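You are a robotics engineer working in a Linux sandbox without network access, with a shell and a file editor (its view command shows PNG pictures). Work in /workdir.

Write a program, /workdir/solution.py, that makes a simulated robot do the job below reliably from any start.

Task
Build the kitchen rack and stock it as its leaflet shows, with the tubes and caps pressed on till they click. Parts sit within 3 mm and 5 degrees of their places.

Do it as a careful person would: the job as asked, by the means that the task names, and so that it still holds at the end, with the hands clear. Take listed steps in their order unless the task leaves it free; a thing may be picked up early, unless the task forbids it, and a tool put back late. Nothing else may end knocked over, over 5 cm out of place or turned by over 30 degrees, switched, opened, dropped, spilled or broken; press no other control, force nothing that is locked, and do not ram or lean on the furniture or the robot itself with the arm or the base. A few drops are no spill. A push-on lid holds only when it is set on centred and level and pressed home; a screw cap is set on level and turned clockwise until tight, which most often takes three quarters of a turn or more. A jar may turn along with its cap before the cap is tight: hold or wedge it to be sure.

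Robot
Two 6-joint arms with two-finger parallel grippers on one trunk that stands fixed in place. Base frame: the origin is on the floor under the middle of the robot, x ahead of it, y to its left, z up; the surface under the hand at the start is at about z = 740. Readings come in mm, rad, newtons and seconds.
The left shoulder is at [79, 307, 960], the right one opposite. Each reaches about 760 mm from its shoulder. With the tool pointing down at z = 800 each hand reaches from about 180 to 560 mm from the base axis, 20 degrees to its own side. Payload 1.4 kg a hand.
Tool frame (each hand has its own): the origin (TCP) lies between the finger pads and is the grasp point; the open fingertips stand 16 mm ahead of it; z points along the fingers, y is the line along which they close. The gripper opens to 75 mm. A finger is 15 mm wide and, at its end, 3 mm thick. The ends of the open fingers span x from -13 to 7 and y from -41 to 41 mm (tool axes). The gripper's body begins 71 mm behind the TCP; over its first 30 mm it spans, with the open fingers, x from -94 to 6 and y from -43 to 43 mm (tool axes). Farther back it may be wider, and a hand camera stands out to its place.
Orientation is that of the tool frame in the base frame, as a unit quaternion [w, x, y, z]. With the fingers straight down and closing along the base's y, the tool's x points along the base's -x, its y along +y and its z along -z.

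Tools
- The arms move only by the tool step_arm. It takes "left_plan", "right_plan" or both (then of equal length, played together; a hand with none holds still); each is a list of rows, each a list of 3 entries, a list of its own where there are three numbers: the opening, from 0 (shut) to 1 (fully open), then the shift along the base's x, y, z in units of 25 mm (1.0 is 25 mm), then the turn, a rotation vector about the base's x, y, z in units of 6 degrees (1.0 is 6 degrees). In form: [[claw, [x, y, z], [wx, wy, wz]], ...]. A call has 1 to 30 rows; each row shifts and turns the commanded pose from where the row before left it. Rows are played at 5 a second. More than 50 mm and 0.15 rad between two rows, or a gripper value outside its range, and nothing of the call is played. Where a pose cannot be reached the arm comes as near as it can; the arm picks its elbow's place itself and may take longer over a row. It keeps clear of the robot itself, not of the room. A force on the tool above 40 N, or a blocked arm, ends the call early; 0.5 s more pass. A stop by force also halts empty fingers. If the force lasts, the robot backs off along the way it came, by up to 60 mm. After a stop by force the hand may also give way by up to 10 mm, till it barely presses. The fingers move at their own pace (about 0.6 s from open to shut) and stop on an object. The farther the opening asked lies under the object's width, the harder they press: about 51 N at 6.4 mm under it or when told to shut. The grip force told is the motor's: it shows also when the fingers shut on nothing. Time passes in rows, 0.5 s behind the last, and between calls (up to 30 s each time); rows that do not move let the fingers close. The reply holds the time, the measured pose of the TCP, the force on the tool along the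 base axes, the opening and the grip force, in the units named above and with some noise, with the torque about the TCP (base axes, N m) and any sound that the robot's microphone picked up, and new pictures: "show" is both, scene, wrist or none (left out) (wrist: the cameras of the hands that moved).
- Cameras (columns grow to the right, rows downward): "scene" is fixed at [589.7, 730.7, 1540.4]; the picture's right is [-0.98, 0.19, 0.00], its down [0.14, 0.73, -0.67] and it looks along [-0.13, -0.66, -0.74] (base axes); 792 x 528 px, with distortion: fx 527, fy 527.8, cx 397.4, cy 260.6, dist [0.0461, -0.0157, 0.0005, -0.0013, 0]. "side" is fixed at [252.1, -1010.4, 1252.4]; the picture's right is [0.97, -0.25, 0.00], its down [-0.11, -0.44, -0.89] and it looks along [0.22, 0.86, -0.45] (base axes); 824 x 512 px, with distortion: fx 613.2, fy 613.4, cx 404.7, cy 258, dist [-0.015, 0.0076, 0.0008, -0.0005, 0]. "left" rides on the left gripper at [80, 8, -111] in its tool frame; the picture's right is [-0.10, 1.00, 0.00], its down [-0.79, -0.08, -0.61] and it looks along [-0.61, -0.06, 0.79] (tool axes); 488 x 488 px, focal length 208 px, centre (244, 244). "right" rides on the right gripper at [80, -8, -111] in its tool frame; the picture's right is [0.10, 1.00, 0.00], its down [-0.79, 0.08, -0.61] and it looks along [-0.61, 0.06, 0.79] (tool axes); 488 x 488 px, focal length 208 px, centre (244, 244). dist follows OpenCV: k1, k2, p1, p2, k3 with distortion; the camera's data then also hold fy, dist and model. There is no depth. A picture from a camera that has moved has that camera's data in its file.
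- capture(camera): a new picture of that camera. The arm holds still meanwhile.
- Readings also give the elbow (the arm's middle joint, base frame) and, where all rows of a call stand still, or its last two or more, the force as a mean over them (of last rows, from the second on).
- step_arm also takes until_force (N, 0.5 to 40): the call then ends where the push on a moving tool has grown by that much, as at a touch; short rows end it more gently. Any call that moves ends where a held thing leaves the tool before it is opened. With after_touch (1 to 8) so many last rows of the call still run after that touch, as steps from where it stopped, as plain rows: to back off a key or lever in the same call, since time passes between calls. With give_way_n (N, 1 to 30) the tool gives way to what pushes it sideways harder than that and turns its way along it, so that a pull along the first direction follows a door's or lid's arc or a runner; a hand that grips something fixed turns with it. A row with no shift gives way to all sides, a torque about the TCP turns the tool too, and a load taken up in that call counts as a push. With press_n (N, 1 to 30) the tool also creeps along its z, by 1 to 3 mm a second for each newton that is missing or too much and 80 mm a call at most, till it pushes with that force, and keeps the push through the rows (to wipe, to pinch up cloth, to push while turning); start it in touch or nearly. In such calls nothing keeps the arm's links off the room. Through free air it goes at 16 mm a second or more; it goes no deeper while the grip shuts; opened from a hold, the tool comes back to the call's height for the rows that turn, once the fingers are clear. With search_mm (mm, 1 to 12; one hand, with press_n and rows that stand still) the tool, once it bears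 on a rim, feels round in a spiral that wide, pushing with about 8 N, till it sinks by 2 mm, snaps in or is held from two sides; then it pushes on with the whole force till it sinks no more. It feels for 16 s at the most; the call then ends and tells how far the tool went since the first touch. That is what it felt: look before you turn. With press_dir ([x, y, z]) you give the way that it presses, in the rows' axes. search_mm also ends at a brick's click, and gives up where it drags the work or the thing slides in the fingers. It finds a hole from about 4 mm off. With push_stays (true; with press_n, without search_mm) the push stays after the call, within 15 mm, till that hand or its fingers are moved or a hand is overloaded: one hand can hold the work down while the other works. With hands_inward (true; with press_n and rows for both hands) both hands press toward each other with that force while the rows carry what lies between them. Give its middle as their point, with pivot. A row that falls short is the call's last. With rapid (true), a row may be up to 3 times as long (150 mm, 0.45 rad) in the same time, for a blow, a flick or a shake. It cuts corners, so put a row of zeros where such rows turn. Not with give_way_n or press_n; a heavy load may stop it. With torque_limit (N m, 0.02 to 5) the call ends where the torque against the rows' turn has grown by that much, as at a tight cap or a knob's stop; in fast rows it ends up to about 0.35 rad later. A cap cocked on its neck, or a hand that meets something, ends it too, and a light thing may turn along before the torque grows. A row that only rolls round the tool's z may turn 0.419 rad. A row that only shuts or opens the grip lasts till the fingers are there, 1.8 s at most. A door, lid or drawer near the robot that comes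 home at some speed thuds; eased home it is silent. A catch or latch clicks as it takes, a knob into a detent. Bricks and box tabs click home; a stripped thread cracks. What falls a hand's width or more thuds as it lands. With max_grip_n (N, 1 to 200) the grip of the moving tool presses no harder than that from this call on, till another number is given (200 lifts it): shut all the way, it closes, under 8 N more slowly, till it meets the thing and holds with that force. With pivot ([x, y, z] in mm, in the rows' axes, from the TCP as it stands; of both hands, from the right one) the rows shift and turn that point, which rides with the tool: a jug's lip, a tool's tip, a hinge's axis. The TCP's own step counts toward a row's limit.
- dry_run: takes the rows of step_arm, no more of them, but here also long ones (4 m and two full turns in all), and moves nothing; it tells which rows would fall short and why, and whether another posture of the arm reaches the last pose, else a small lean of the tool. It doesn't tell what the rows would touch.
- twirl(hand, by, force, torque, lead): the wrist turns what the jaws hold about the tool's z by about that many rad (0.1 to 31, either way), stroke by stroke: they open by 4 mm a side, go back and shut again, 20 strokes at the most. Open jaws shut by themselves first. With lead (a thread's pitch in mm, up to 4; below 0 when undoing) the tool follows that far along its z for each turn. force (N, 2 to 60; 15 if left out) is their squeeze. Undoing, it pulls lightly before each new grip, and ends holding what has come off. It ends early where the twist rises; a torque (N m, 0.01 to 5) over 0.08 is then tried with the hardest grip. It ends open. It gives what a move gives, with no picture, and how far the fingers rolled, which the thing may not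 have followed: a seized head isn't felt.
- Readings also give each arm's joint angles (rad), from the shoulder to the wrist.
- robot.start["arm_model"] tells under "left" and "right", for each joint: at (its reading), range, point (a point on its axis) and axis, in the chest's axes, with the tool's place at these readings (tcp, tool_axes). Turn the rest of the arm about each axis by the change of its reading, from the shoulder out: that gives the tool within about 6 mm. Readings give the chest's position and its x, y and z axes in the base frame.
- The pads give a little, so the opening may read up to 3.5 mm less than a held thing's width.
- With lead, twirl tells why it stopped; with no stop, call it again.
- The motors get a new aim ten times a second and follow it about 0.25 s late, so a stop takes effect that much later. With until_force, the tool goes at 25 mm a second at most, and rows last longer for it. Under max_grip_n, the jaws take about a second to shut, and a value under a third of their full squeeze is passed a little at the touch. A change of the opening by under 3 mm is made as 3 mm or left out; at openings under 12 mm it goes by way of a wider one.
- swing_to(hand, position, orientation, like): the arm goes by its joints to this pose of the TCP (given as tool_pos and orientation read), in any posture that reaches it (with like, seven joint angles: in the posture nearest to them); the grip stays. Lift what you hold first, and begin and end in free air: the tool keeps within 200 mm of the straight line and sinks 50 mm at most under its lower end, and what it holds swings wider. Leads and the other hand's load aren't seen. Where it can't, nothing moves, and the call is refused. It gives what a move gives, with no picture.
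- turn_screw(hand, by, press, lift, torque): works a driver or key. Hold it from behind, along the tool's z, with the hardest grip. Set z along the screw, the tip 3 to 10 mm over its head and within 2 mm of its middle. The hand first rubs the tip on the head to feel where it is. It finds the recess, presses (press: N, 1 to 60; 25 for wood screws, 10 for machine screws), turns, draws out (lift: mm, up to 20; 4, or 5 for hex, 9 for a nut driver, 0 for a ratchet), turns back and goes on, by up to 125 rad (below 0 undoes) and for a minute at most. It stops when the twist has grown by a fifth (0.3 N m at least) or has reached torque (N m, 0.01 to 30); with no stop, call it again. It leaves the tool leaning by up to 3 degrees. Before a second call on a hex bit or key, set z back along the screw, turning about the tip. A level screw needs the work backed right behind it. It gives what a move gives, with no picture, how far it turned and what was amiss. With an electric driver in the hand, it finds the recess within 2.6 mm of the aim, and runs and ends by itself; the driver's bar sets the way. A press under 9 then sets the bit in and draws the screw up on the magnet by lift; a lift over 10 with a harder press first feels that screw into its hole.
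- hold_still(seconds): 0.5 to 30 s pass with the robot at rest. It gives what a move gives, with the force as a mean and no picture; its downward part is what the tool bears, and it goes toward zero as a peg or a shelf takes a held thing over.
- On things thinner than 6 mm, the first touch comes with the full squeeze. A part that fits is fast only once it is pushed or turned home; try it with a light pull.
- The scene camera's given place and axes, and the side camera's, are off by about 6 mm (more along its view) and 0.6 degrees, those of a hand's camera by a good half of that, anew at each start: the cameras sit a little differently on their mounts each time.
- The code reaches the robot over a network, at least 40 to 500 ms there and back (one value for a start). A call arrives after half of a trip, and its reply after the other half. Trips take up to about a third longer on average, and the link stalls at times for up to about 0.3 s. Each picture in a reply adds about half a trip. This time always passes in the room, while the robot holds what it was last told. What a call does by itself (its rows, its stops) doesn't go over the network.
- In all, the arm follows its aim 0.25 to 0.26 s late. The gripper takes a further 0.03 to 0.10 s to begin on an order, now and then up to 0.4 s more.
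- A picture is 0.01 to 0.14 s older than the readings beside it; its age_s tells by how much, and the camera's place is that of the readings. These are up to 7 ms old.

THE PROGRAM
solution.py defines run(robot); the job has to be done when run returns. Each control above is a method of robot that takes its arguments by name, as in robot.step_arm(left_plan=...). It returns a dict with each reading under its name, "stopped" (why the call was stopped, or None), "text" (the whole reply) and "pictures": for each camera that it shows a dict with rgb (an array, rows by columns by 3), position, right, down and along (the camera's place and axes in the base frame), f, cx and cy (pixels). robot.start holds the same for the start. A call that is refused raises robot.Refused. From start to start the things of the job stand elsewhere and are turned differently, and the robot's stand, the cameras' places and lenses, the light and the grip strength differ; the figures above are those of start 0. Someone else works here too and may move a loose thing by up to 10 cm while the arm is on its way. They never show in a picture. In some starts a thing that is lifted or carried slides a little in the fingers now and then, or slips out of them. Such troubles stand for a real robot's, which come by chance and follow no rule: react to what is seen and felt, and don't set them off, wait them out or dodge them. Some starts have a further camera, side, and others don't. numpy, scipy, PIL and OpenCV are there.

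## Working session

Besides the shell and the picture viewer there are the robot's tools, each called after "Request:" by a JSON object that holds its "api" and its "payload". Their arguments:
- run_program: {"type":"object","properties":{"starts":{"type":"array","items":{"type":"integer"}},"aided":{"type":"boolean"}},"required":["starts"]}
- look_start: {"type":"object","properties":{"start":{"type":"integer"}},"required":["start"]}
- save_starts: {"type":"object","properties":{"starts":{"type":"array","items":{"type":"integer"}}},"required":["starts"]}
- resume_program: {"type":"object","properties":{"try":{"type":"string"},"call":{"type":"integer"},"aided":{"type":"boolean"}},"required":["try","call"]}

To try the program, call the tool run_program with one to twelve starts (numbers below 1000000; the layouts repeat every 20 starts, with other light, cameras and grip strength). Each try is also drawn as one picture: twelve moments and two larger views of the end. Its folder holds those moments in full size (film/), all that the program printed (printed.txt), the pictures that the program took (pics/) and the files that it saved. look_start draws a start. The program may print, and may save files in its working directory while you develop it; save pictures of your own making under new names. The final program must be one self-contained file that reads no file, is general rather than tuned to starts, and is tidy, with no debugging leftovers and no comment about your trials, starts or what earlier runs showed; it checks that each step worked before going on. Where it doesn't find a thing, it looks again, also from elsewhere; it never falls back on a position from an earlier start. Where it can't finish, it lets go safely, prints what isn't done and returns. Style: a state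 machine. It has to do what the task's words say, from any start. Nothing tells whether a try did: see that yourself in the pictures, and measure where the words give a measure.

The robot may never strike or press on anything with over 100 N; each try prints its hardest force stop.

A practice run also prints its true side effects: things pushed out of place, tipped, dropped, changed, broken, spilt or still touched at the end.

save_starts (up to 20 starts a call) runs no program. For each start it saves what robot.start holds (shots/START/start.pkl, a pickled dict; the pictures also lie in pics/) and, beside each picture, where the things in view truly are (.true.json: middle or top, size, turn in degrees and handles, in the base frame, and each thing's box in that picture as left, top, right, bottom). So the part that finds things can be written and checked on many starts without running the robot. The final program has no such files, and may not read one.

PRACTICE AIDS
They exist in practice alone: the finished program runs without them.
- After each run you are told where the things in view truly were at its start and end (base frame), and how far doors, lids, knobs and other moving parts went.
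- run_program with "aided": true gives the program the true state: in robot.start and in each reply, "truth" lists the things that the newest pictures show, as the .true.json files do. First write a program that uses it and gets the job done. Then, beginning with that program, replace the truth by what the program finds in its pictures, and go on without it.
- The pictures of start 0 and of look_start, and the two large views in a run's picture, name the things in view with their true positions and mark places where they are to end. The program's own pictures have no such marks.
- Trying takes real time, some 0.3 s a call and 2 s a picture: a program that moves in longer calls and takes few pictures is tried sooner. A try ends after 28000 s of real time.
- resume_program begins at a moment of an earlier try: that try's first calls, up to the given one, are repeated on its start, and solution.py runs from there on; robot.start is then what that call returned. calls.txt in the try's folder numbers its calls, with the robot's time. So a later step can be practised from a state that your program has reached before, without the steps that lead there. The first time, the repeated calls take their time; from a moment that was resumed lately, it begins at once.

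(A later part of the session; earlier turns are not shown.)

```bash
cd /workdir; ls; ls src dev; wc -l src/*.py dev/*.py; cat src/p1_geometry.py src/p2_shapes.py
```

```text
dev
pics
runs
shots
solution.py
src
start0
dev:
__pycache__
ba0.py
cal0.py
cal1.py
cal2.py
col0.py
core.py
det0.py
det1.py
ekf0.py
fing.py
fing2.py
fit0.py
kin.py
lab.py
mont.py
mot.py
plan0.py
reach0.py
reach1.py
tri.py
truth.py
v0.py
y0.py
y1.py
y2.py

src:
p1_geometry.py
p2_shapes.py
p3_vision.py
p3z_finding.py
p4_arm.py
p5_space.py
p6_cell.py
p7_plan.py
p8_skills.py
   145 src/p1_geometry.py
   240 src/p2_shapes.py
   289 src/p3_vision.py
    68 src/p3z_finding.py
    94 src/p4_arm.py
    90 src/p5_space.py
   121 src/p6_cell.py
   111 src/p7_plan.py
     9 src/p8_skills.py
    20 dev/ba0.py
    12 dev/cal0.py
    52 dev/cal1.py
    53 dev/cal2.py
    25 dev/col0.py
    18 dev/core.py
    10 dev/det0.py
    25 dev/det1.py
    44 dev/ekf0.py
    13 dev/fing.py
    51 dev/fing2.py
   115 dev/fit0.py
    55 dev/kin.py
   123 dev/lab.py
    17 dev/mont.py
    47 dev/mot.py
    14 dev/plan0.py
    21 dev/reach0.py
     9 dev/reach1.py
    27 dev/tri.py
    13 dev/truth.py
    17 dev/v0.py
    16 dev/y0.py
    26 dev/y1.py
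     6 dev/y2.py
  1996 total
"""Builds the kitchen rack and stocks it as its leaflet shows.

The arms are soft and their readings are off, so every step is guided by the hand
cameras: known outlines are fitted to the pictures, and one Kalman filter keeps the
errors of both arms and the places of all parts. Units are mm, rad and newtons.
"""
import itertools

import cv2
import numpy as np
from scipy.sparse.csgraph import dijkstra
from scipy.spatial import ConvexHull, cKDTree
from scipy.spatial.transform import Rotation

# ---------------------------------------------------------------- geometry

X, Y, Z = np.eye(3)
DEG = np.pi / 180
TABLE_Z = 740.0


def norm(v):
    return np.linalg.norm(v, axis=-1)


def unit(v):
    return v / (norm(v)[..., None] + 1e-12)


def frame(R=np.eye(3), p=(0, 0, 0)):
    """Pose matrices from rotations and places; both may be stacks."""
    R, p = np.asarray(R, float), np.asarray(p, float)
    T = np.zeros(np.broadcast_shapes(R.shape[:-2], p.shape[:-1]) + (4, 4))
    T[..., :3, :3], T[..., :3, 3], T[..., 3, 3] = R, p, 1
    return T


def shift(x=0.0, y=0.0, z=0.0):
    return frame(p=np.stack(np.broadcast_arrays(x, y, z), -1))


def spin(axis, angle):
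    """Turn about the x, y or z axis (0, 1, 2)."""
    angle = np.asarray(angle, float)
    T = np.zeros(angle.shape + (4, 4))
    i, j = (axis + 1) % 3, (axis + 2) % 3
    T[..., i, i] = T[..., j, j] = np.cos(angle)
    T[..., j, i], T[..., i, j] = np.sin(angle), -np.sin(angle)
    T[..., axis, axis] = T[..., 3, 3] = 1
    return T


def inverse(T):
    R = np.swapaxes(T[..., :3, :3], -1, -2)
    return frame(R, -(R @ T[..., :3, 3:])[..., 0])


def apply(T, points):
    return points @ np.swapaxes(T[..., :3, :3], -1, -2) + T[..., None, :3, 3]


def moved(T, by):
    """The pose shifted along the world's axes."""
    return frame(T[..., :3, :3], T[..., :3, 3] + by)


def nudge(twist):
    """Pose of a small shift and turn, given as six numbers."""
    return frame(Rotation.from_rotvec(twist[..., 3:]).as_matrix(), twist[..., :3])


def twist_of(T):
    return np.concatenate([T[..., :3, 3], Rotation.from_matrix(T[..., :3, :3]).as_rotvec()], -1)


def adjoint(T):
    """Takes a twist in T's own axes to the axes that T is given in."""
    R, p = T[:3, :3], T[:3, 3]
    return np.block([[R, np.cross(p, R.T).T], [np.zeros((3, 3)), R]])


def heading(v):
    return np.arctan2(v[..., 1], v[..., 0])


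def angle_between(a, b):
    return np.arccos(np.clip((unit(a) * unit(b)).sum(-1), -1, 1))


def blend(A, B, n):
    """n poses from just after A up to B, with the origin on a straight line."""
    u = np.arange(1, n + 1)[:, None] / n
    turn = Rotation.from_matrix(B[:3, :3] @ A[:3, :3].T).as_rotvec()
    return frame(Rotation.from_rotvec(u * turn).as_matrix() @ A[:3, :3], A[:3, 3] + u * (B - A)[:3, 3])


# ---------------------------------------------------------------- arm kinematics

JOINT_LOW = np.array([-2.583, -1.536, 0.035, -1.536, 0.035, -2.059])
JOINT_HIGH = np.array([3.019, 2.059, 3.054, 1.536, 3.107, 2.059])
UPPER_ARM, FOREARM, WRIST_DROP = 264.0, (245.0, 60.0), 74.0
FINGERS_DOWN = frame(np.diag([-1.0, 1, -1]))
WRIST_TO_TOOL = FINGERS_DOWN @ shift(44, 0, 166.3)


def link_frames(side, q):
    """Frames behind each of the six joints, then the tool's; side is 1 for left, -1 for right."""
    q = np.moveaxis(np.asarray(q, float), -1, 0)
    steps = (shift(60, 300 * side, 960) @ spin(2, -side * q[0]),
             shift(20) @ spin(1, q[1]),
             shift(z=UPPER_ARM) @ spin(1, q[2] - np.pi / 2),
             shift(FOREARM[0], 0, FOREARM[1]) @ spin(1, q[3] - np.pi / 2),
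             shift(z=-WRIST_DROP) @ spin(0, side * (q[4] - np.pi / 2)),
             spin(2, side * q[5]),
             WRIST_TO_TOOL)
    return list(itertools.accumulate(steps, np.matmul))


def joints_for(side, tool):
    """Joint angles for tool poses, and the slack (mm) left to full stretch or to a joint's end."""
    wrist = tool @ inverse(WRIST_TO_TOOL)
    w = wrist[..., :3, 3] - (60, 300 * side, 960)
    swing = heading(w)
    M = spin(2, -swing) @ wrist
    pitch = np.arctan2(M[..., 0, 2], M[..., 2, 2])
    lean = np.arcsin(np.clip(-M[..., 1, 2], -1, 1))
    roll = np.arctan2(M[..., 1, 0], M[..., 1, 1])
    r = np.hypot(w[..., 0], w[..., 1]) - 20 + WRIST_DROP * np.sin(pitch)
    z = w[..., 2] + WRIST_DROP * np.cos(pitch)
    a, b, span = UPPER_ARM, np.hypot(*FOREARM), np.hypot(r, z)
    d = np.clip(span, 30, a + b - 1e-6)
    rise = np.arctan2(z, r)
    upper = np.pi / 2 - rise - np.arccos((a * a + d * d - b * b) / (2 * a * d))
    fore = np.arctan2(FOREARM[1], FOREARM[0]) - rise + np.arccos((b * b + d * d - a * a) / (2 * b * d))
    q = np.stack([-side * swing, upper, fore - upper + np.pi / 2, pitch - fore + np.pi / 2,
                  side * lean + np.pi / 2, side * roll], -1)
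    room = np.minimum(q - JOINT_LOW, JOINT_HIGH - q).min(-1)
    return q, np.minimum(a + b - span, 200 * room)


def aimed(azimuth, tilt, roll=0.0):
    """Tool turned from straight down: leaning by tilt toward azimuth, then about its closing normal."""
    return spin(2, azimuth) @ spin(0, roll) @ spin(1, -np.asarray(tilt, float)) @ FINGERS_DOWN


# ---------------------------------------------------------------- shapes

TRAY_HALF, TRAY_CORNER, TRAY_WALL, TRAY_FLOOR, TRAY_RIM = (115.0, 75.0), 14.0, 2.0, 4.0, 18.0
PEGS = np.array([[97.0, 57, 0], [-97, 57, 0], [-97, -57, 0], [97, -57, 0]])
PEG_RADIUS, PEG_TOP, COLLAR_RADIUS = 7.6, 32.0, 12.0
BASE_PADS, SHELF_FEET = 3.0, 12.0
TUBE_RADIUS, TUBE_BORE = 11.0, 8.0
CAP_RADIUS, CAP_HEIGHT = 12.0, 21.0
BOX_LENGTH, BOX_WIDTH = 180.0, 56.0
FULL_OPENING, FINGERTIP = 75.0, 16.0

# Colours are log(R/G) and log(B/G) less those of the table, each with its spread.
GREEN = [(-0.58, 0.08, 0.24, 0.16)]
BEIGE = [(-0.13, 0.14, 0.06, 0.07)]
ORANGE = [(0.50, -0.60, 0.17, 0.30)]
STEEL = [(-0.17, 0.27, 0.09, 0.14)]
BLUE = [(-0.65, 0.65, 0.30, 0.22), (-0.16, 0.25, 0.08, 0.10)]
PINK = [(0.22, 0.34, 0.14, 0.13), (0.60, 0.40, 0.30, 0.20)]
WOOD = [(0.0, 0.0, 0.09, 0.12)]
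YELLOW = [(0.04, -0.90, 0.12, 0.35), (0.22, -0.30, 0.12, 0.16)]


class Hull:
    """A convex piece of a solid."""

    def __init__(self, points):
        self.points = np.asarray(points, float)
        self.planes = np.unique(ConvexHull(self.points).equations.round(5), axis=0)
        self.middle = (self.points.min(0) + self.points.max(0)) / 2
        self.radius = norm(self.points - self.middle).max()


def block(xs, ys, zs):
    return Hull(list(itertools.product(xs, ys, zs)))


def around(n):
    a = (np.arange(n) + 0.5) * 2 * np.pi / n
    return np.c_[np.cos(a), np.sin(a), np.zeros(n)]


def column(at, profile, n=16):
    """Upright round piece; profile lists (height, radius)."""
    return Hull(np.vstack([at + around(n) * r * 1.01 + Z * z for z, r in profile]))


def line(a, b, n):
    """Samples on an edge: their places, and the half step to the next one."""
    a, b = np.asarray(a, float), np.asarray(b, float)
    return a + (np.arange(n)[:, None] + 0.5) / n * (b - a), np.tile((b - a) / n / 2, (n, 1))


def ring(at, radius, n):
    return at + around(n) * radius, np.cross(Z, around(n)) * radius * np.pi / n * 0.6


def rounded_outline(inset):
    """Corner arcs of the tray's outline, in order, as (points, outward normals)."""
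    normals = around(16)
    centres = np.sign(normals) * (TRAY_HALF[0] - TRAY_CORNER, TRAY_HALF[1] - TRAY_CORNER, 0)
    return centres + normals * (TRAY_CORNER - inset), normals


def tray_loop(inset, z):
    points, normals = rounded_outline(inset)
    a, b = TRAY_HALF[0] - inset, TRAY_HALF[1] - inset
    u, v = TRAY_HALF[0] - TRAY_CORNER, TRAY_HALF[1] - TRAY_CORNER
    return ([(points + Z * z, np.cross(Z, normals) * 1.5)]
            + [line((-u, s * b, z), (u, s * b, z), 24) for s in (1, -1)]
            + [line((s * a, -v, z), (s * a, v, z), 15) for s in (1, -1)])


def outside(a, b):
    return np.hypot(np.maximum(a, 0), np.maximum(b, 0)) + np.minimum(np.maximum(a, b), 0)


def lattice(xs, ys, zs, radius=0.0):
    return [(*p, radius) for p in itertools.product(xs, ys, zs)]


class Shape:
    """A solid with the edges by which it is known in a picture.

    Outlines count only where something else lies behind them, creases wherever they show.
    Flanks are upright cones (place, z0, r0, z1, r1, samples) whose edges depend on the eye.
    For keeping clear, a shape is also given as blocks (x, y, half x, half y, corner radius,
    bottom, top; mirrored in x and y) and as a cloud of balls (x, y, z, radius).
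    """

    def __init__(self, hulls, colours, outlines=(), creases=(), flanks=(), blocks=(), balls=()):
        self.hulls, self.colours, self.flanks = hulls, np.array(colours), flanks
        self.outlines, self.creases = list(outlines), list(creases)
        self.blocks, self.balls = blocks, np.array(balls, float)
        self.corners = np.vstack([h.points for h in hulls])
        self.low, self.high = self.corners.min(0), self.corners.max(0)
        self.radius, self.middle = norm(self.corners).max(), (self.low + self.high) / 2

    def distance(self, points):
        """From points in the shape's axes to its blocks."""
        x, y, z = np.abs(points[..., 0]), np.abs(points[..., 1]), points[..., 2]
        nearest = np.inf
        for cx, cy, hx, hy, r, bottom, top in self.blocks:
            flat = outside(np.abs(x - cx) - hx + r, np.abs(y - cy) - hy + r) - r
            nearest = np.minimum(nearest, outside(flat, np.maximum(bottom - z, z - top)))
        return nearest

    def edges(self, eye):
        parts = list(self.outlines)
        for at, z0, r0, z1, r1, n in self.flanks:
            to_eye = (eye - at)[:2]
            half = np.arccos(np.clip((r0 + (r1 - r0) * (eye[2] - z0) / (z1 - z0)) / norm(to_eye), -1, 1))
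            for a in heading(to_eye) + half, heading(to_eye) - half:
                out = np.array([np.cos(a), np.sin(a), 0])
                parts.append(line(at + out * r0 + Z * z0, at + out * r1 + Z * z1, n))
        count = sum(len(p[0]) for p in parts)
        points, steps = map(np.vstack, zip(*parts, *self.creases))
        return points, steps, np.arange(len(points)) >= count

    def depth(self, eye, rays):
        """How far unit rays from the eye run before they meet the solid."""
        nearest = np.full(len(rays), np.inf)
        for hull in self.hulls:
            to_hull = hull.middle - eye
            close = np.flatnonzero(to_hull @ to_hull - np.maximum(rays @ to_hull, 0) ** 2 < hull.radius ** 2)
            if len(close):
                slope = rays[close] @ hull.planes[:, :3].T + 1e-12
                t = -(hull.planes[:, :3] @ eye + hull.planes[:, 3]) / slope
                enter = np.where(slope < 0, t, -np.inf).max(1)
                hit = (enter < np.where(slope > 0, t, np.inf).min(1)) & (enter > 0)
                nearest[close] = np.minimum(nearest[close], np.where(hit, enter, np.inf))
        return nearest


def tray_shape(colours, feet):
    """Base or shelf; the origin is the middle of its underside."""
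    outer, inner, under = (rounded_outline(i)[0] for i in (-0.25, TRAY_WALL, 1.5))
    hulls = [Hull(np.vstack([under, outer + Z * 2.5, outer + Z * TRAY_FLOOR]))]
    for i in range(1, 17, 2):
        for piece in [(i + k) % 16 for k in (0, 1)], [(i + k) % 16 for k in (1, 2)]:
            wall = np.vstack([outer[piece], inner[piece]])
            hulls.append(Hull(np.vstack([wall + Z * 2.5, wall + Z * TRAY_RIM])))
    outlines = tray_loop(0, TRAY_RIM) + tray_loop(TRAY_WALL, TRAY_RIM) + tray_loop(1, 1)
    creases, flanks = [], []
    for at in PEGS:
        peg = [(TRAY_RIM, PEG_RADIUS), (PEG_TOP - 3.5, PEG_RADIUS), (PEG_TOP, 5.5)]
        hulls += [column(at, [(TRAY_FLOOR, COLLAR_RADIUS), (TRAY_RIM, COLLAR_RADIUS)]), column(at, peg)]
        creases += [ring(at + Z * TRAY_RIM, COLLAR_RADIUS, 16), ring(at + Z * PEG_TOP, 5.5, 10)]
        corner = np.sign(at) * (TRAY_HALF[0] - TRAY_CORNER, TRAY_HALF[1] - TRAY_CORNER, 0)
        flanks += [(at, TRAY_FLOOR, COLLAR_RADIUS, TRAY_RIM, COLLAR_RADIUS, 3), (at, *peg[0], *peg[1], 4),
                   (at, *peg[1], *peg[2], 1), (corner, 3, TRAY_CORNER, TRAY_RIM - 1, TRAY_CORNER, 3)]
        if feet > BASE_PADS:
            foot = [(0, PEG_RADIUS), (3.5 - feet, PEG_RADIUS), (-feet, 5.5)]
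            hulls.append(column(at, foot))
            flanks.append((at, *foot[0], *foot[1], 3))
            outlines.append(ring(at - Z * feet, 5.5, 10))
    (a, b), (px, py, _), w = TRAY_HALF, PEGS[0], TRAY_WALL / 2
    blocks = [(0, 0, a, b, TRAY_CORNER, 0, TRAY_FLOOR), (a - w, 0, w, b - 6, 0, 0, TRAY_RIM), (0, b - w, a - 6, w, 0, 0, TRAY_RIM),
              (px, py, *[COLLAR_RADIUS] * 3, 0, TRAY_RIM), (px, py, *[PEG_RADIUS] * 3, -feet, PEG_TOP)]
    balls = (lattice(np.linspace(9 - a, a - 9, 13), (9 - b, b - 9), [9], 9) + lattice((9 - a, a - 9), np.linspace(-50, 50, 7), [9], 9)
             + lattice(np.linspace(-84, 84, 8), np.linspace(-44, 44, 5), [9], 9) + lattice((-px, px), (-py, py), (7 - feet, 25), 7))
    return Shape(hulls, colours, outlines, creases, flanks, blocks, balls)


def tube_shape(length):
    """The origin is the tube's middle, z its axis."""
    origin, ends = np.zeros(3), (-length / 2, length / 2)
    profile = [(z, TUBE_RADIUS) for z in ends]
    return Shape([column(origin, profile)], STEEL, [ring(Z * z, TUBE_RADIUS, 20) for z in ends],
                 [ring(Z * z, TUBE_BORE, 14) for z in ends], [(origin, *profile[0], *profile[1], 16)],
                 [(0, 0, *[TUBE_RADIUS] * 3, *ends)], lattice([0], [0], np.linspace(ends[0] + 9, ends[1] - 9, 7), TUBE_RADIUS))


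def cap_shape():
    """The origin is the middle of the cap's mouth."""
    origin, profile = np.zeros(3), [(0, CAP_RADIUS), (CAP_HEIGHT, CAP_RADIUS)]
    return Shape([column(origin, profile)], GREEN, [ring(Z * z, r, 24) for z, r in profile], [],
                 [(origin, *profile[0], *profile[1], 6)], [(0, 0, *[CAP_RADIUS] * 3, 0, CAP_HEIGHT)],
                 [(0, 0, CAP_HEIGHT / 2, CAP_RADIUS)])


def box_shape(height, colours):
    """The origin is the middle of the box's bottom."""
    a, b = BOX_LENGTH / 2, BOX_WIDTH / 2
    hull = block((-a, a), (-b, b), (0, height))
    edges = [line(p, q, int(norm(q - p) / 12) + 6)
             for p, q in itertools.combinations(hull.points, 2) if np.count_nonzero(p - q) == 1]
    balls = lattice(np.linspace(3 - a, a - 3, 13), np.linspace(3 - b, b - 3, 4), (3, height - 3), 3)
    return Shape([hull], colours, [], edges, [], [(0, 0, a, b, 0, 0, height)], balls)


# A finger in tool axes, y from its pad: (z, x of its back, x of its front, thickness).
FINGER = [(16, -4.7, 7, 2.8), (2, -17.1, 7, 5.4), (-6, -22.2, 7, 6.6), (-20, -31.4, 7, 11.4), (-35, -48, 7, 18),
          (-50, -94, 7, 30), (-71, -94, 7, 30)]
HAND_BODY = [block((-94, 6), (-43, 43), (-90, -71)), block((-94, 7), (-43, 43), (-71, -58)),
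             column(np.array([-44.0, 0, 0]), [(-90, 30), (-200, 30)], 8)]


def hand_shape(opening):
    """The gripper at an opening, in tool axes."""
    hulls, outlines = list(HAND_BODY), []
    for s in (1, -1):
        levels = [np.array([(x, s * (opening / 2 + y), z) for x in (back, front) for y in (0.3, thick)])
                  for z, back, front, thick in FINGER]
        hulls += [Hull(np.vstack(pair)) for pair in zip(levels, levels[1:])]
        outlines += [line(a[3], b[3], n) for a, b, n in zip(levels, levels[1:], (7, 4, 8, 8))]
        outlines += [line(a[0], b[0], n) for a, b, n in zip(levels, levels[1:], (7, 4, 8))]
        outlines += [line(levels[0][2], levels[0][k], 2) for k in (0, 3)]
    return Shape(hulls, STEEL, outlines)


def finger_balls():
    """Balls that fill one finger, y from its pad."""
    z, back, front, thick = np.array(FINGER[::-1]).T
    balls = []
    for at in (14.6, 10, 5, 0, -7, -15, -25, -38, -59):
        r = min(np.interp(at, z, thick) / 2, 13)
        x0, x1 = np.interp(at, z, back) + r, 7 - r
        balls += lattice(np.linspace(x0, x1, int((x1 - x0) / (2.5 * r + 5)) + 2), [r + 0.3 + 3 * (at < -50)], [at], r)
    return np.array(balls)


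FINGER_BALLS = finger_balls()
PALM_BALLS = np.array(lattice(np.linspace(-82, -6, 4), (-31, 0, 31), [-76], 13) + lattice([-44], [0], (-108, -138, -168), 31)
                      + lattice((0, 20, 40, 60), [0], [-121], 9))
CAMERA_BALL = np.array([88.0, 8, -121, 16])
FOREARM_BALLS = np.array(lattice(np.linspace(0, FOREARM[0], 6), [0], [FOREARM[1]], 42))
WRIST_BALLS = np.array([[40.0, 0, -30, 28], [62, 0, -WRIST_DROP, 38]])


def hand_balls(side, opening):
    """Balls that fill the hand, in tool axes: the fingers' come first."""
    finger = FINGER_BALLS + (0, opening / 2, 0, 0)
    return np.vstack([finger, finger * (1, -1, 1, 1), PALM_BALLS, CAMERA_BALL * (1, side, 1, 1)])


SHAPES = {"base": tray_shape(GREEN, BASE_PADS), "beige shelf": tray_shape(BEIGE, SHELF_FEET),
          "orange shelf": tray_shape(ORANGE, SHELF_FEET), "long tube": tube_shape(85), "short tube": tube_shape(60),
          "cap": cap_shape(), "blue box": box_shape(50, BLUE), "pink box": box_shape(36, PINK), "yellow box": box_shape(40, YELLOW)}
```

```bash
cd /workdir; cat src/p3_vision.py src/p3z_finding.py
```

```text
# ---------------------------------------------------------------- belief and pictures

class Belief:
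    """One Gaussian over the errors of the arms, the cameras and the parts' places."""

    def __init__(self):
        self.x, self.P = np.zeros(0), np.zeros((0, 0))
        self.things = []

    def add(self, spread, mean=0.0):
        at = slice(len(self.x), len(self.x) + len(spread))
        self.x = np.r_[self.x, np.zeros(len(spread)) + mean]
        self.P = np.pad(self.P, (0, len(spread)))
        self.forget(at, spread)
        return at

    def forget(self, at, spread):
        self.P[at], self.P[:, at] = 0, 0
        self.P[at, at] = np.diag(np.square(spread))

    def loosen(self, at, spread):
        self.P[at, at] += np.diag(np.square(spread))

    def columns(self, at, block):
        J = np.zeros((6, len(self.x)))
        J[:, at] = block
        return J

    def update(self, G, step, information):
        """Takes in a fit that moved the twist G x by step and added this information on it."""
        PG = self.P @ G.T
        S = G @ PG
        self.x += PG @ np.linalg.solve(S + 1e-12 * np.eye(6), step)
        self.P -= PG @ np.linalg.solve(information @ S + np.eye(6), information) @ PG.T
        self.P = (self.P + self.P.T) / 2
        for thing in self.things:
            thing.local = thing.local @ nudge(self.x[thing.at])
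            self.x[thing.at] = 0


def spread(across, up, tilt, turn):
    """Doubt in a pose: mm across and along its z, degrees of tilt and of turn about its z."""
    return np.array([across, across, up, tilt * DEG, tilt * DEG, turn * DEG])


class Thing:
    """Anything with a pose, given in the world or in a parent (a hand or another thing)."""

    def __init__(self, belief, kind, shape, pose, doubt, parent=None):
        self.belief, self.kind, self.shape = belief, kind, shape
        self.local, self.parent, self.at = pose, parent, belief.add(doubt)
        belief.things.append(self)

    @property
    def pose(self):
        return self.local if self.parent is None else self.parent.pose @ self.local

    @property
    def place(self):
        return self.pose[:3, 3]

    def jacobian(self):
        J = self.belief.columns(self.at, adjoint(self.pose))
        return J if self.parent is None else J + self.parent.jacobian()

    def put(self, local, doubt, parent=None):
        self.local, self.parent = local, parent
        self.belief.forget(self.at, doubt)

    def loosen(self, doubt, axes=np.eye(4)):
        """Adds doubt, which is given along axes that have this pose on the thing."""
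        root = adjoint(axes) * doubt
        self.belief.P[self.at, self.at] += root @ root.T


class Picture:
    """A camera's picture, with its colours measured against the table's."""

    def __init__(self, data, camera, table_colour=None):
        self.camera = camera
        self.rgb = data["rgb"].astype(np.float32)
        self.size = np.array(self.rgb.shape[1::-1])
        self.focal, self.centre = data["f"], np.array([data["cx"], data["cy"]]) - 0.5
        soft = cv2.GaussianBlur(self.rgb, (0, 0), 1.0)
        self.noise = 1.0 + 2.0 * np.median(np.abs(self.rgb - soft)[::3, ::3])
        self.light = soft.mean(2) + 2
        self.colour = np.log(soft[..., [0, 2]] + 2) - np.log(soft[..., 1:2] + 2)
        self.table_colour = self.find_table_colour(table_colour)
        self.colour -= self.table_colour

    def find_table_colour(self, earlier):
        grid = np.mgrid[240:800:12, -520:580:12, TABLE_Z:TABLE_Z + 1].reshape(3, -1).T
        uv, seen = self.pixels(apply(inverse(self.camera.pose), grid))
        colours = self.colour[uv[seen, 1].astype(int), uv[seen, 0].astype(int)]
        expected, width = ((0.16, -0.27), (0.13, 0.17)) if earlier is None else (earlier, (0.08, 0.12))
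        wooden = colours[(np.abs(colours - expected) < width).all(1)]
        found = np.median(wooden, 0) if len(wooden) > 100 else np.array(expected)
        return np.float32(found if earlier is None else (found + 2 * earlier) / 3)

    def project(self, points):
        """Pixels of points given in the camera's axes."""
        return points[..., :2] / np.maximum(points[..., 2:], 1) * self.focal + self.centre

    def pixels(self, points, border=3):
        uv = self.project(points)
        return uv, (points[..., 2] > 15) & (uv > border).all(-1) & (uv < self.size - 1 - border).all(-1)

    def likeness(self, colours, window=(slice(None), slice(None))):
        """From 0 to 1, how well each pixel has one of these colours."""
        off = [(self.colour[window] - np.float32(c[:2])) / np.float32(c[2:]) for c in colours]
        return np.exp(-0.5 * np.min([(o * o).sum(-1) for o in off], 0))

    def covered(self, solids):
        """The pixels that show one of these solids, given as (shape, pose), or lie next to one."""
        width, height = self.size
        uv = np.mgrid[1.5:width:4, 1.5:height:4].T
        rays = unit(np.dstack([(uv - self.centre) / self.focal, np.ones(uv.shape[:2])])).reshape(-1, 3)
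        mask, to_camera = np.zeros(len(rays), bool), inverse(self.camera.pose)
        for shape, pose in solids:
            pose = to_camera @ pose
            mask |= np.isfinite(shape.depth(inverse(pose)[:3, 3], rays @ pose[:3, :3]))
        mask = cv2.resize(np.uint8(mask).reshape(uv.shape[:2]), (width, height), interpolation=cv2.INTER_NEAREST)
        return cv2.dilate(mask, np.ones((5, 5), np.uint8)) > 0

    def lookup(self, image, points):
        """The image's values at points given in the camera's axes; zero beyond its borders."""
        uv = np.clip(self.project(points) + 1.5, 0, self.size + 1).astype(int) * (points[..., 2:] > 15)
        return np.pad(image, ((1, 1), (1, 1)) + ((0, 0),) * (image.ndim - 2))[uv[..., 1], uv[..., 0]]

    def sample(self, image, uv):
        flat = uv.reshape(len(uv), -1, 2).astype(np.float32)
        values = cv2.remap(image, flat, None, cv2.INTER_LINEAR, borderMode=cv2.BORDER_REPLICATE)
        return values.reshape(uv.shape[:-1] + image.shape[2:])


class Outline:
    """The edges of a shape that a picture should show, with the shape at a pose in the camera's axes."""

    def __init__(self, picture, shape, pose, screens):
        self.picture, self.shape = picture, shape
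        eye = inverse(pose)[:3, 3]
        points, steps, crease = shape.edges(eye)
        seen = picture.pixels(apply(pose, points), 4)[1]
        points, steps, crease = points[seen], steps[seen], crease[seen]
        at = apply(pose, points)
        along = picture.project(apply(pose, points + steps)) - picture.project(at)
        normal = unit(along)[:, ::-1] * (1, -1)
        aside = np.c_[normal, np.zeros(len(at))] * at[:, 2:] / picture.focal
        far = norm(at)
        own = shape.depth(eye, unit(np.vstack([at + 0.9 * aside, at - 0.9 * aside])) @ pose[:3, :3]).reshape(2, -1)
        wide = unit(np.vstack([at + 2.5 * aside, at - 2.5 * aside]))
        other = np.full(len(wide), np.inf)
        for screen, screen_pose in screens:
            other = np.minimum(other, screen.depth(inverse(screen_pose)[:3, 3], wide @ screen_pose[:3, :3]))
        free = (own.max(0) > far - 2.5) & (other.reshape(2, -1).min(0) > far - 3)
        stands_out = (own.max(0) > far + 7) & (own.min(0) < far + 7)
        keep = free & (stands_out | crease) & (norm(along) > 0.15)
        normal[own[0] < own[1]] *= -1
        self.points, self.normal = points[keep], normal[keep]
        self.border = np.isinf(own.max(0))[keep]
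        self.half = np.clip(norm(along), 0.7, 3.0)[keep]
        self.weight = np.where(self.border, 1.0, 0.35) * np.clip(norm(along)[keep], 0.3, 1.5) / 1.5

    def pixels(self, pose):
        return self.picture.project(apply(pose, self.points))

    def slopes(self, pose):
        """How each sample's pixel moves with a twist in the shape's axes."""
        step = np.array([0.05] * 3 + [0.0005] * 3)
        return np.moveaxis((self.pixels(pose @ nudge(np.diag(step))) - self.pixels(pose)) / step[:, None, None], 0, -1)

    def scorer(self, pose, blur, reach):
        """A function that rates many poses near this one by how well the edges meet the picture."""
        picture, uv = self.picture, self.pixels(pose)
        low = np.clip(uv.min(0) - reach, 0, picture.size - 8).astype(int)
        high = np.clip(uv.max(0) + reach, low + 8, picture.size).astype(int)
        window = (slice(low[1], high[1]), slice(low[0], high[0]))
        layers = np.dstack([picture.likeness(self.shape.colours, window), picture.colour[window] * 5,
                            np.log(picture.light[window]) * 2]).astype(np.float32)
        layers = cv2.GaussianBlur(layers, (0, 0), blur)
        gy, gx = (g * np.float32(2.5 * np.hypot(blur, 1)) for g in np.gradient(layers, axis=(0, 1)))
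        tensor = np.dstack([(a[..., 1:] * b[..., 1:]).sum(2) for a, b in ((gx, gx), (gx, gy), (gy, gy))])
        tensor /= tensor[..., :1] + tensor[..., 2:] + 0.4
        field = np.pad(np.dstack([gx[..., 0], gy[..., 0], tensor]), ((1, 1), (1, 1), (0, 0)))
        pick = np.unique(np.linspace(0, len(uv) - 1, 160).astype(int))
        (nx, ny), border = self.normal[pick].T, self.border[pick]
        mix = np.c_[-nx * border, -ny * border, nx * nx - 0.3, 2 * nx * ny, ny * ny - 0.3]
        mix = np.float32(mix * self.weight[pick, None] / self.weight[pick].sum())

        def score(poses):
            at = np.clip(picture.project(apply(poses, self.points[pick])) - low + 1.5, 0, high - low + 1).astype(int)
            return np.einsum("hsk,sk->h", field[at[..., 1], at[..., 0]], mix)
        return score

    def find_edges(self, pose, reach):
        """Offsets along each normal at which the picture has an edge, and how sure each one is."""
        picture, uv = self.picture, self.pixels(pose)
        s = np.arange(-reach - 3.5, reach + 3.6, 0.5)
        along = self.normal[:, ::-1] * (1, -1) * self.half[:, None]
        grid = uv[:, None, None] + s[:, None, None] * self.normal[:, None, None]
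        profile = picture.sample(picture.rgb, grid + np.linspace(-1, 1, 5)[:, None] * along[:, None, None]).mean(2)
        inner, outer = profile[:, 3:-6] + profile[:, 4:-5], profile[:, 5:-4] + profile[:, 6:-3]
        inner, outer = (inner + profile[:, 2:-7]) / 3, (outer + profile[:, 7:-2]) / 3
        level = norm(profile).mean(1, keepdims=True) + 5
        hue = norm(np.cross(inner, outer)) / level
        shade = np.abs(norm(outer) - norm(inner))
        strength = np.hypot(hue, shade * np.where(self.border, 0.2, 0.5)[:, None])
        before, here, after = strength[:, :-2], strength[:, 1:-1], strength[:, 2:]
        offset = s[5:-6] + 0.25 + 0.25 * np.clip((before - after) / np.minimum(before - 2 * here + after, -1e-6), -1, 1)
        floor = 0.012 * level + 0.25 * picture.noise
        sure = ((here >= before) & (here > after)) * here ** 2 / (here ** 2 + floor ** 2)
        sure *= np.minimum(here / (strength.max(1, keepdims=True) + 1e-6) * 2, 1)
        inside = np.log(profile[:, 1:-10] + 2)
        off = [(inside[..., [0, 2]] - inside[..., 1:2] - picture.table_colour - c[:2]) / c[2:] for c in self.shape.colours]
        alike = np.exp(-0.125 * np.min([(o * o).sum(-1) for o in off], 0))
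        return offset, sure * np.where(self.border[:, None], 0.3 + 0.7 * alike, 1)


class Fit:
    """The pose of a thing that best explains one picture, given what was believed before."""

    def __init__(self, picture, thing, screens, within=None):
        self.thing, self.quality, self.count = thing, 0.0, 0
        to_camera = inverse(picture.camera.pose)
        screens = [(shape, to_camera @ pose) for shape, pose in screens]
        self.start = to_camera @ thing.pose
        self.G = adjoint(inverse(thing.pose)) @ (thing.jacobian() - picture.camera.jacobian())
        self.prior = self.G @ thing.belief.P @ self.G.T + np.diag(spread(0.05, 0.05, 0.02, 0.02) ** 2)
        self.cloud = self.prior if within is None else np.linalg.inv(np.linalg.inv(self.prior) + np.diag(within ** -2.0))
        self.step, self.surprise = np.zeros(6), 0.0
        for stage in (self.search, self.refine, self.refine):
            self.outline = Outline(picture, thing.shape, self.pose, screens)
            if self.outline.weight.sum() < 6:
                self.quality = self.count = 0.0
                return
            stage()

    @property
    def pose(self):
        return self.start @ nudge(self.step)

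    def search(self):
        """Narrows a cloud of guesses down to the best, from coarse to fine."""
        slopes = self.outline.slopes(self.start)
        doubt = np.sqrt(np.percentile(np.einsum("sik,kl,sil->s", slopes, self.cloud, slopes), 80))
        if doubt < 1.0:
            return
        rng, root = np.random.default_rng(0), np.linalg.cholesky(self.cloud)
        guesses = rng.normal(size=(int(np.clip(200 * doubt, 400, 2500)), 6)) * 1.3
        blur = np.clip(doubt / 3, 1.2, 4)
        for width in (0.45, 0.3, 0.2, 0.12, 0.08):
            score = self.outline.scorer(self.start, blur, 4 * doubt + 8)
            rating = score(self.start @ nudge(guesses @ root.T)) - 0.004 * (guesses ** 2).sum(1)
            best = guesses[np.argsort(-rating)[:20]]
            pairs = rng.integers(0, 20, (3, 350))
            fresh = best[pairs[0] // 2] + 0.6 * (best[pairs[1]] - best[pairs[2]])
            guesses = np.vstack([best, fresh + rng.normal(size=fresh.shape) * width * min(1, 3 / doubt)])
            blur = max(blur * 0.7, 0.8)
        self.step = root @ best[0]

    def refine(self):
        outline = self.outline
        offset, sure = outline.find_edges(self.pose, 3)
        J = np.einsum("si,sik->sk", outline.normal, outline.slopes(self.pose))
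        begin, stiffness = self.step.copy(), np.linalg.inv(self.prior)
        scale = min(1, 30 / outline.weight.sum()) / 0.4 ** 2
        for width in (1.5, 1.1, 0.8, 0.7, 0.6):
            miss = offset - (J @ (self.step - begin))[:, None]
            vote = sure * np.exp(-0.5 * (miss / width) ** 2)
            total = vote.sum(1)
            weight = scale * outline.weight * total / (total + 0.15)
            self.information = J.T @ (J * weight[:, None])
            pull = J.T @ (weight * (vote * miss).sum(1) / (total + 1e-9)) - stiffness @ self.step
            self.step = self.step + np.linalg.solve(self.information + stiffness, pull)
        self.met = (sure * (np.abs(miss) < 1.0)).max(1)
        self.quality = np.average(self.met, weights=outline.weight)
        self.count = outline.weight.sum()
        self.surprise = np.sqrt(self.step @ stiffness @ self.step)

    def accept(self):
        """Takes the fit in, allowing for errors that all its edges share."""
        shared = np.diag((spread(0.3, 0.3, 0.15, 0.15) * norm(self.start[:3, 3]) / 200) ** 2)
        soften = np.linalg.inv(np.eye(6) + self.information @ shared)
        information = soften @ self.information
        stiffness = np.linalg.inv(self.prior)
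        step = np.linalg.solve(stiffness + information, soften @ (stiffness + self.information) @ self.step)
        self.thing.belief.update(self.G, step, information)


# ---------------------------------------------------------------- finding parts

def family(kind):
    return kind.split()[-1]


def resting(kind):
    """The pose in which a part lies on the table, over the origin."""
    if family(kind) == "tube":
        return shift(z=TABLE_Z + TUBE_RADIUS) @ spin(1, np.pi / 2)
    return shift(z=TABLE_Z - (SHAPES[kind].low[2] if kind != "base" else -BASE_PADS))


def probes(shape):
    """Points spread inside a solid, and points in a shell around it."""
    solid = Hull(shape.corners * (1, 1, 0) + Z * np.clip(shape.corners[:, 2:], 0, TRAY_RIM) if len(shape.blocks) > 1 else shape.corners)
    points = np.random.default_rng(0).uniform(shape.low - 8, shape.high + 8, (20000, 3))
    out = (points @ solid.planes[:, :3].T + solid.planes[:, 3]).max(1)
    sideways = (np.abs(points[:, :2]) > shape.high[:2] + 3).any(1) | (shape.radius < 60)
    return points[(out < -1) & (out > -5)][:50], points[(out > 5) & (out < 8) & sideways][:70]


PROBES = {kind: probes(shape) for kind, shape in SHAPES.items()}
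TABLE_GRID = np.mgrid[130:1000:8, -720:820:8, TABLE_Z:TABLE_Z + 1][..., 0].transpose(1, 2, 0)


class Colours:
    """Rates poses of one kind of part in a picture: its colours should fill it and the table's surround it."""

    def __init__(self, picture, kind, covered):
        self.picture, self.kind, self.to_camera = picture, kind, inverse(picture.camera.pose)
        self.layers = np.dstack([picture.likeness(SHAPES[kind].colours), picture.likeness(WOOD), np.ones(covered.shape, np.float32)])
        self.layers[covered] = 0

    def at(self, poses):
        """Shares of the inside that have the colours, of the shell that show the table, and of both that are in view."""
        core, shell = (self.picture.lookup(self.layers, apply(self.to_camera @ poses, p)).mean(-2) for p in PROBES[self.kind])
        return core[..., 0] / (core[..., 2] + 0.02), shell[..., 1] / (shell[..., 2] + 0.02), (core[..., 2] + shell[..., 2]) / 2

    def rate(self, poses):
        filled, bordered, seen = self.at(poses)
        return (filled - 0.2) * np.minimum(bordered + 0.1, 0.6) / 0.6 * np.minimum(seen / 0.8, 1)

    def guesses(self, rest):
        """The likeliest places for a part that lies in this way, best first."""
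        shape, rng = SHAPES[self.kind], np.random.default_rng(0)
        rest = moved(rest, -apply(rest, shape.middle[None])[0] * (1, 1, 0))
        step = 1 + int(shape.radius / 70)
        seeds = TABLE_GRID[::step, ::step].reshape(-1, 3) * (1, 1, 0)
        local = apply(self.to_camera, seeds + apply(rest, shape.middle[None]))
        tint = cv2.blur(self.layers[..., 0], (3 * step ** 2,) * 2)
        seeds = seeds[(self.picture.lookup(tint, local) > 0.3) & (norm(local) < 620)]
        if not len(seeds):
            return []
        places = np.c_[np.repeat(seeds[:, :2], 12, 0), np.tile(np.arange(12) * np.pi / 12, len(seeds))][::12 if self.kind == "cap" else 1]

        def posed(places):
            return shift(places[..., 0], places[..., 1]) @ spin(2, places[..., 2]) @ rest

        rating, found = np.concatenate([self.rate(posed(p)) for p in np.array_split(places, len(places) // 2000 + 1)]), []
        while len(found) < (6 if step == 1 else 2) and rating.max() > 0.12:
            best = places[rating.argmax()]
            rating[norm(places[:, :2] - best[:2]) < 0.7 * shape.radius] = 0
            for width in (1, 0.7, 0.4, 0.25):
                tries = np.vstack([best, best + rng.normal(size=(100, 3)) * (4 * step, 4 * step, 0.12) * width])
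                best = tries[self.rate(posed(tries)).argmax()]
            found.append((self.rate(posed(best)), posed(best)))
        return sorted(found, key=lambda guess: -guess[0])
```

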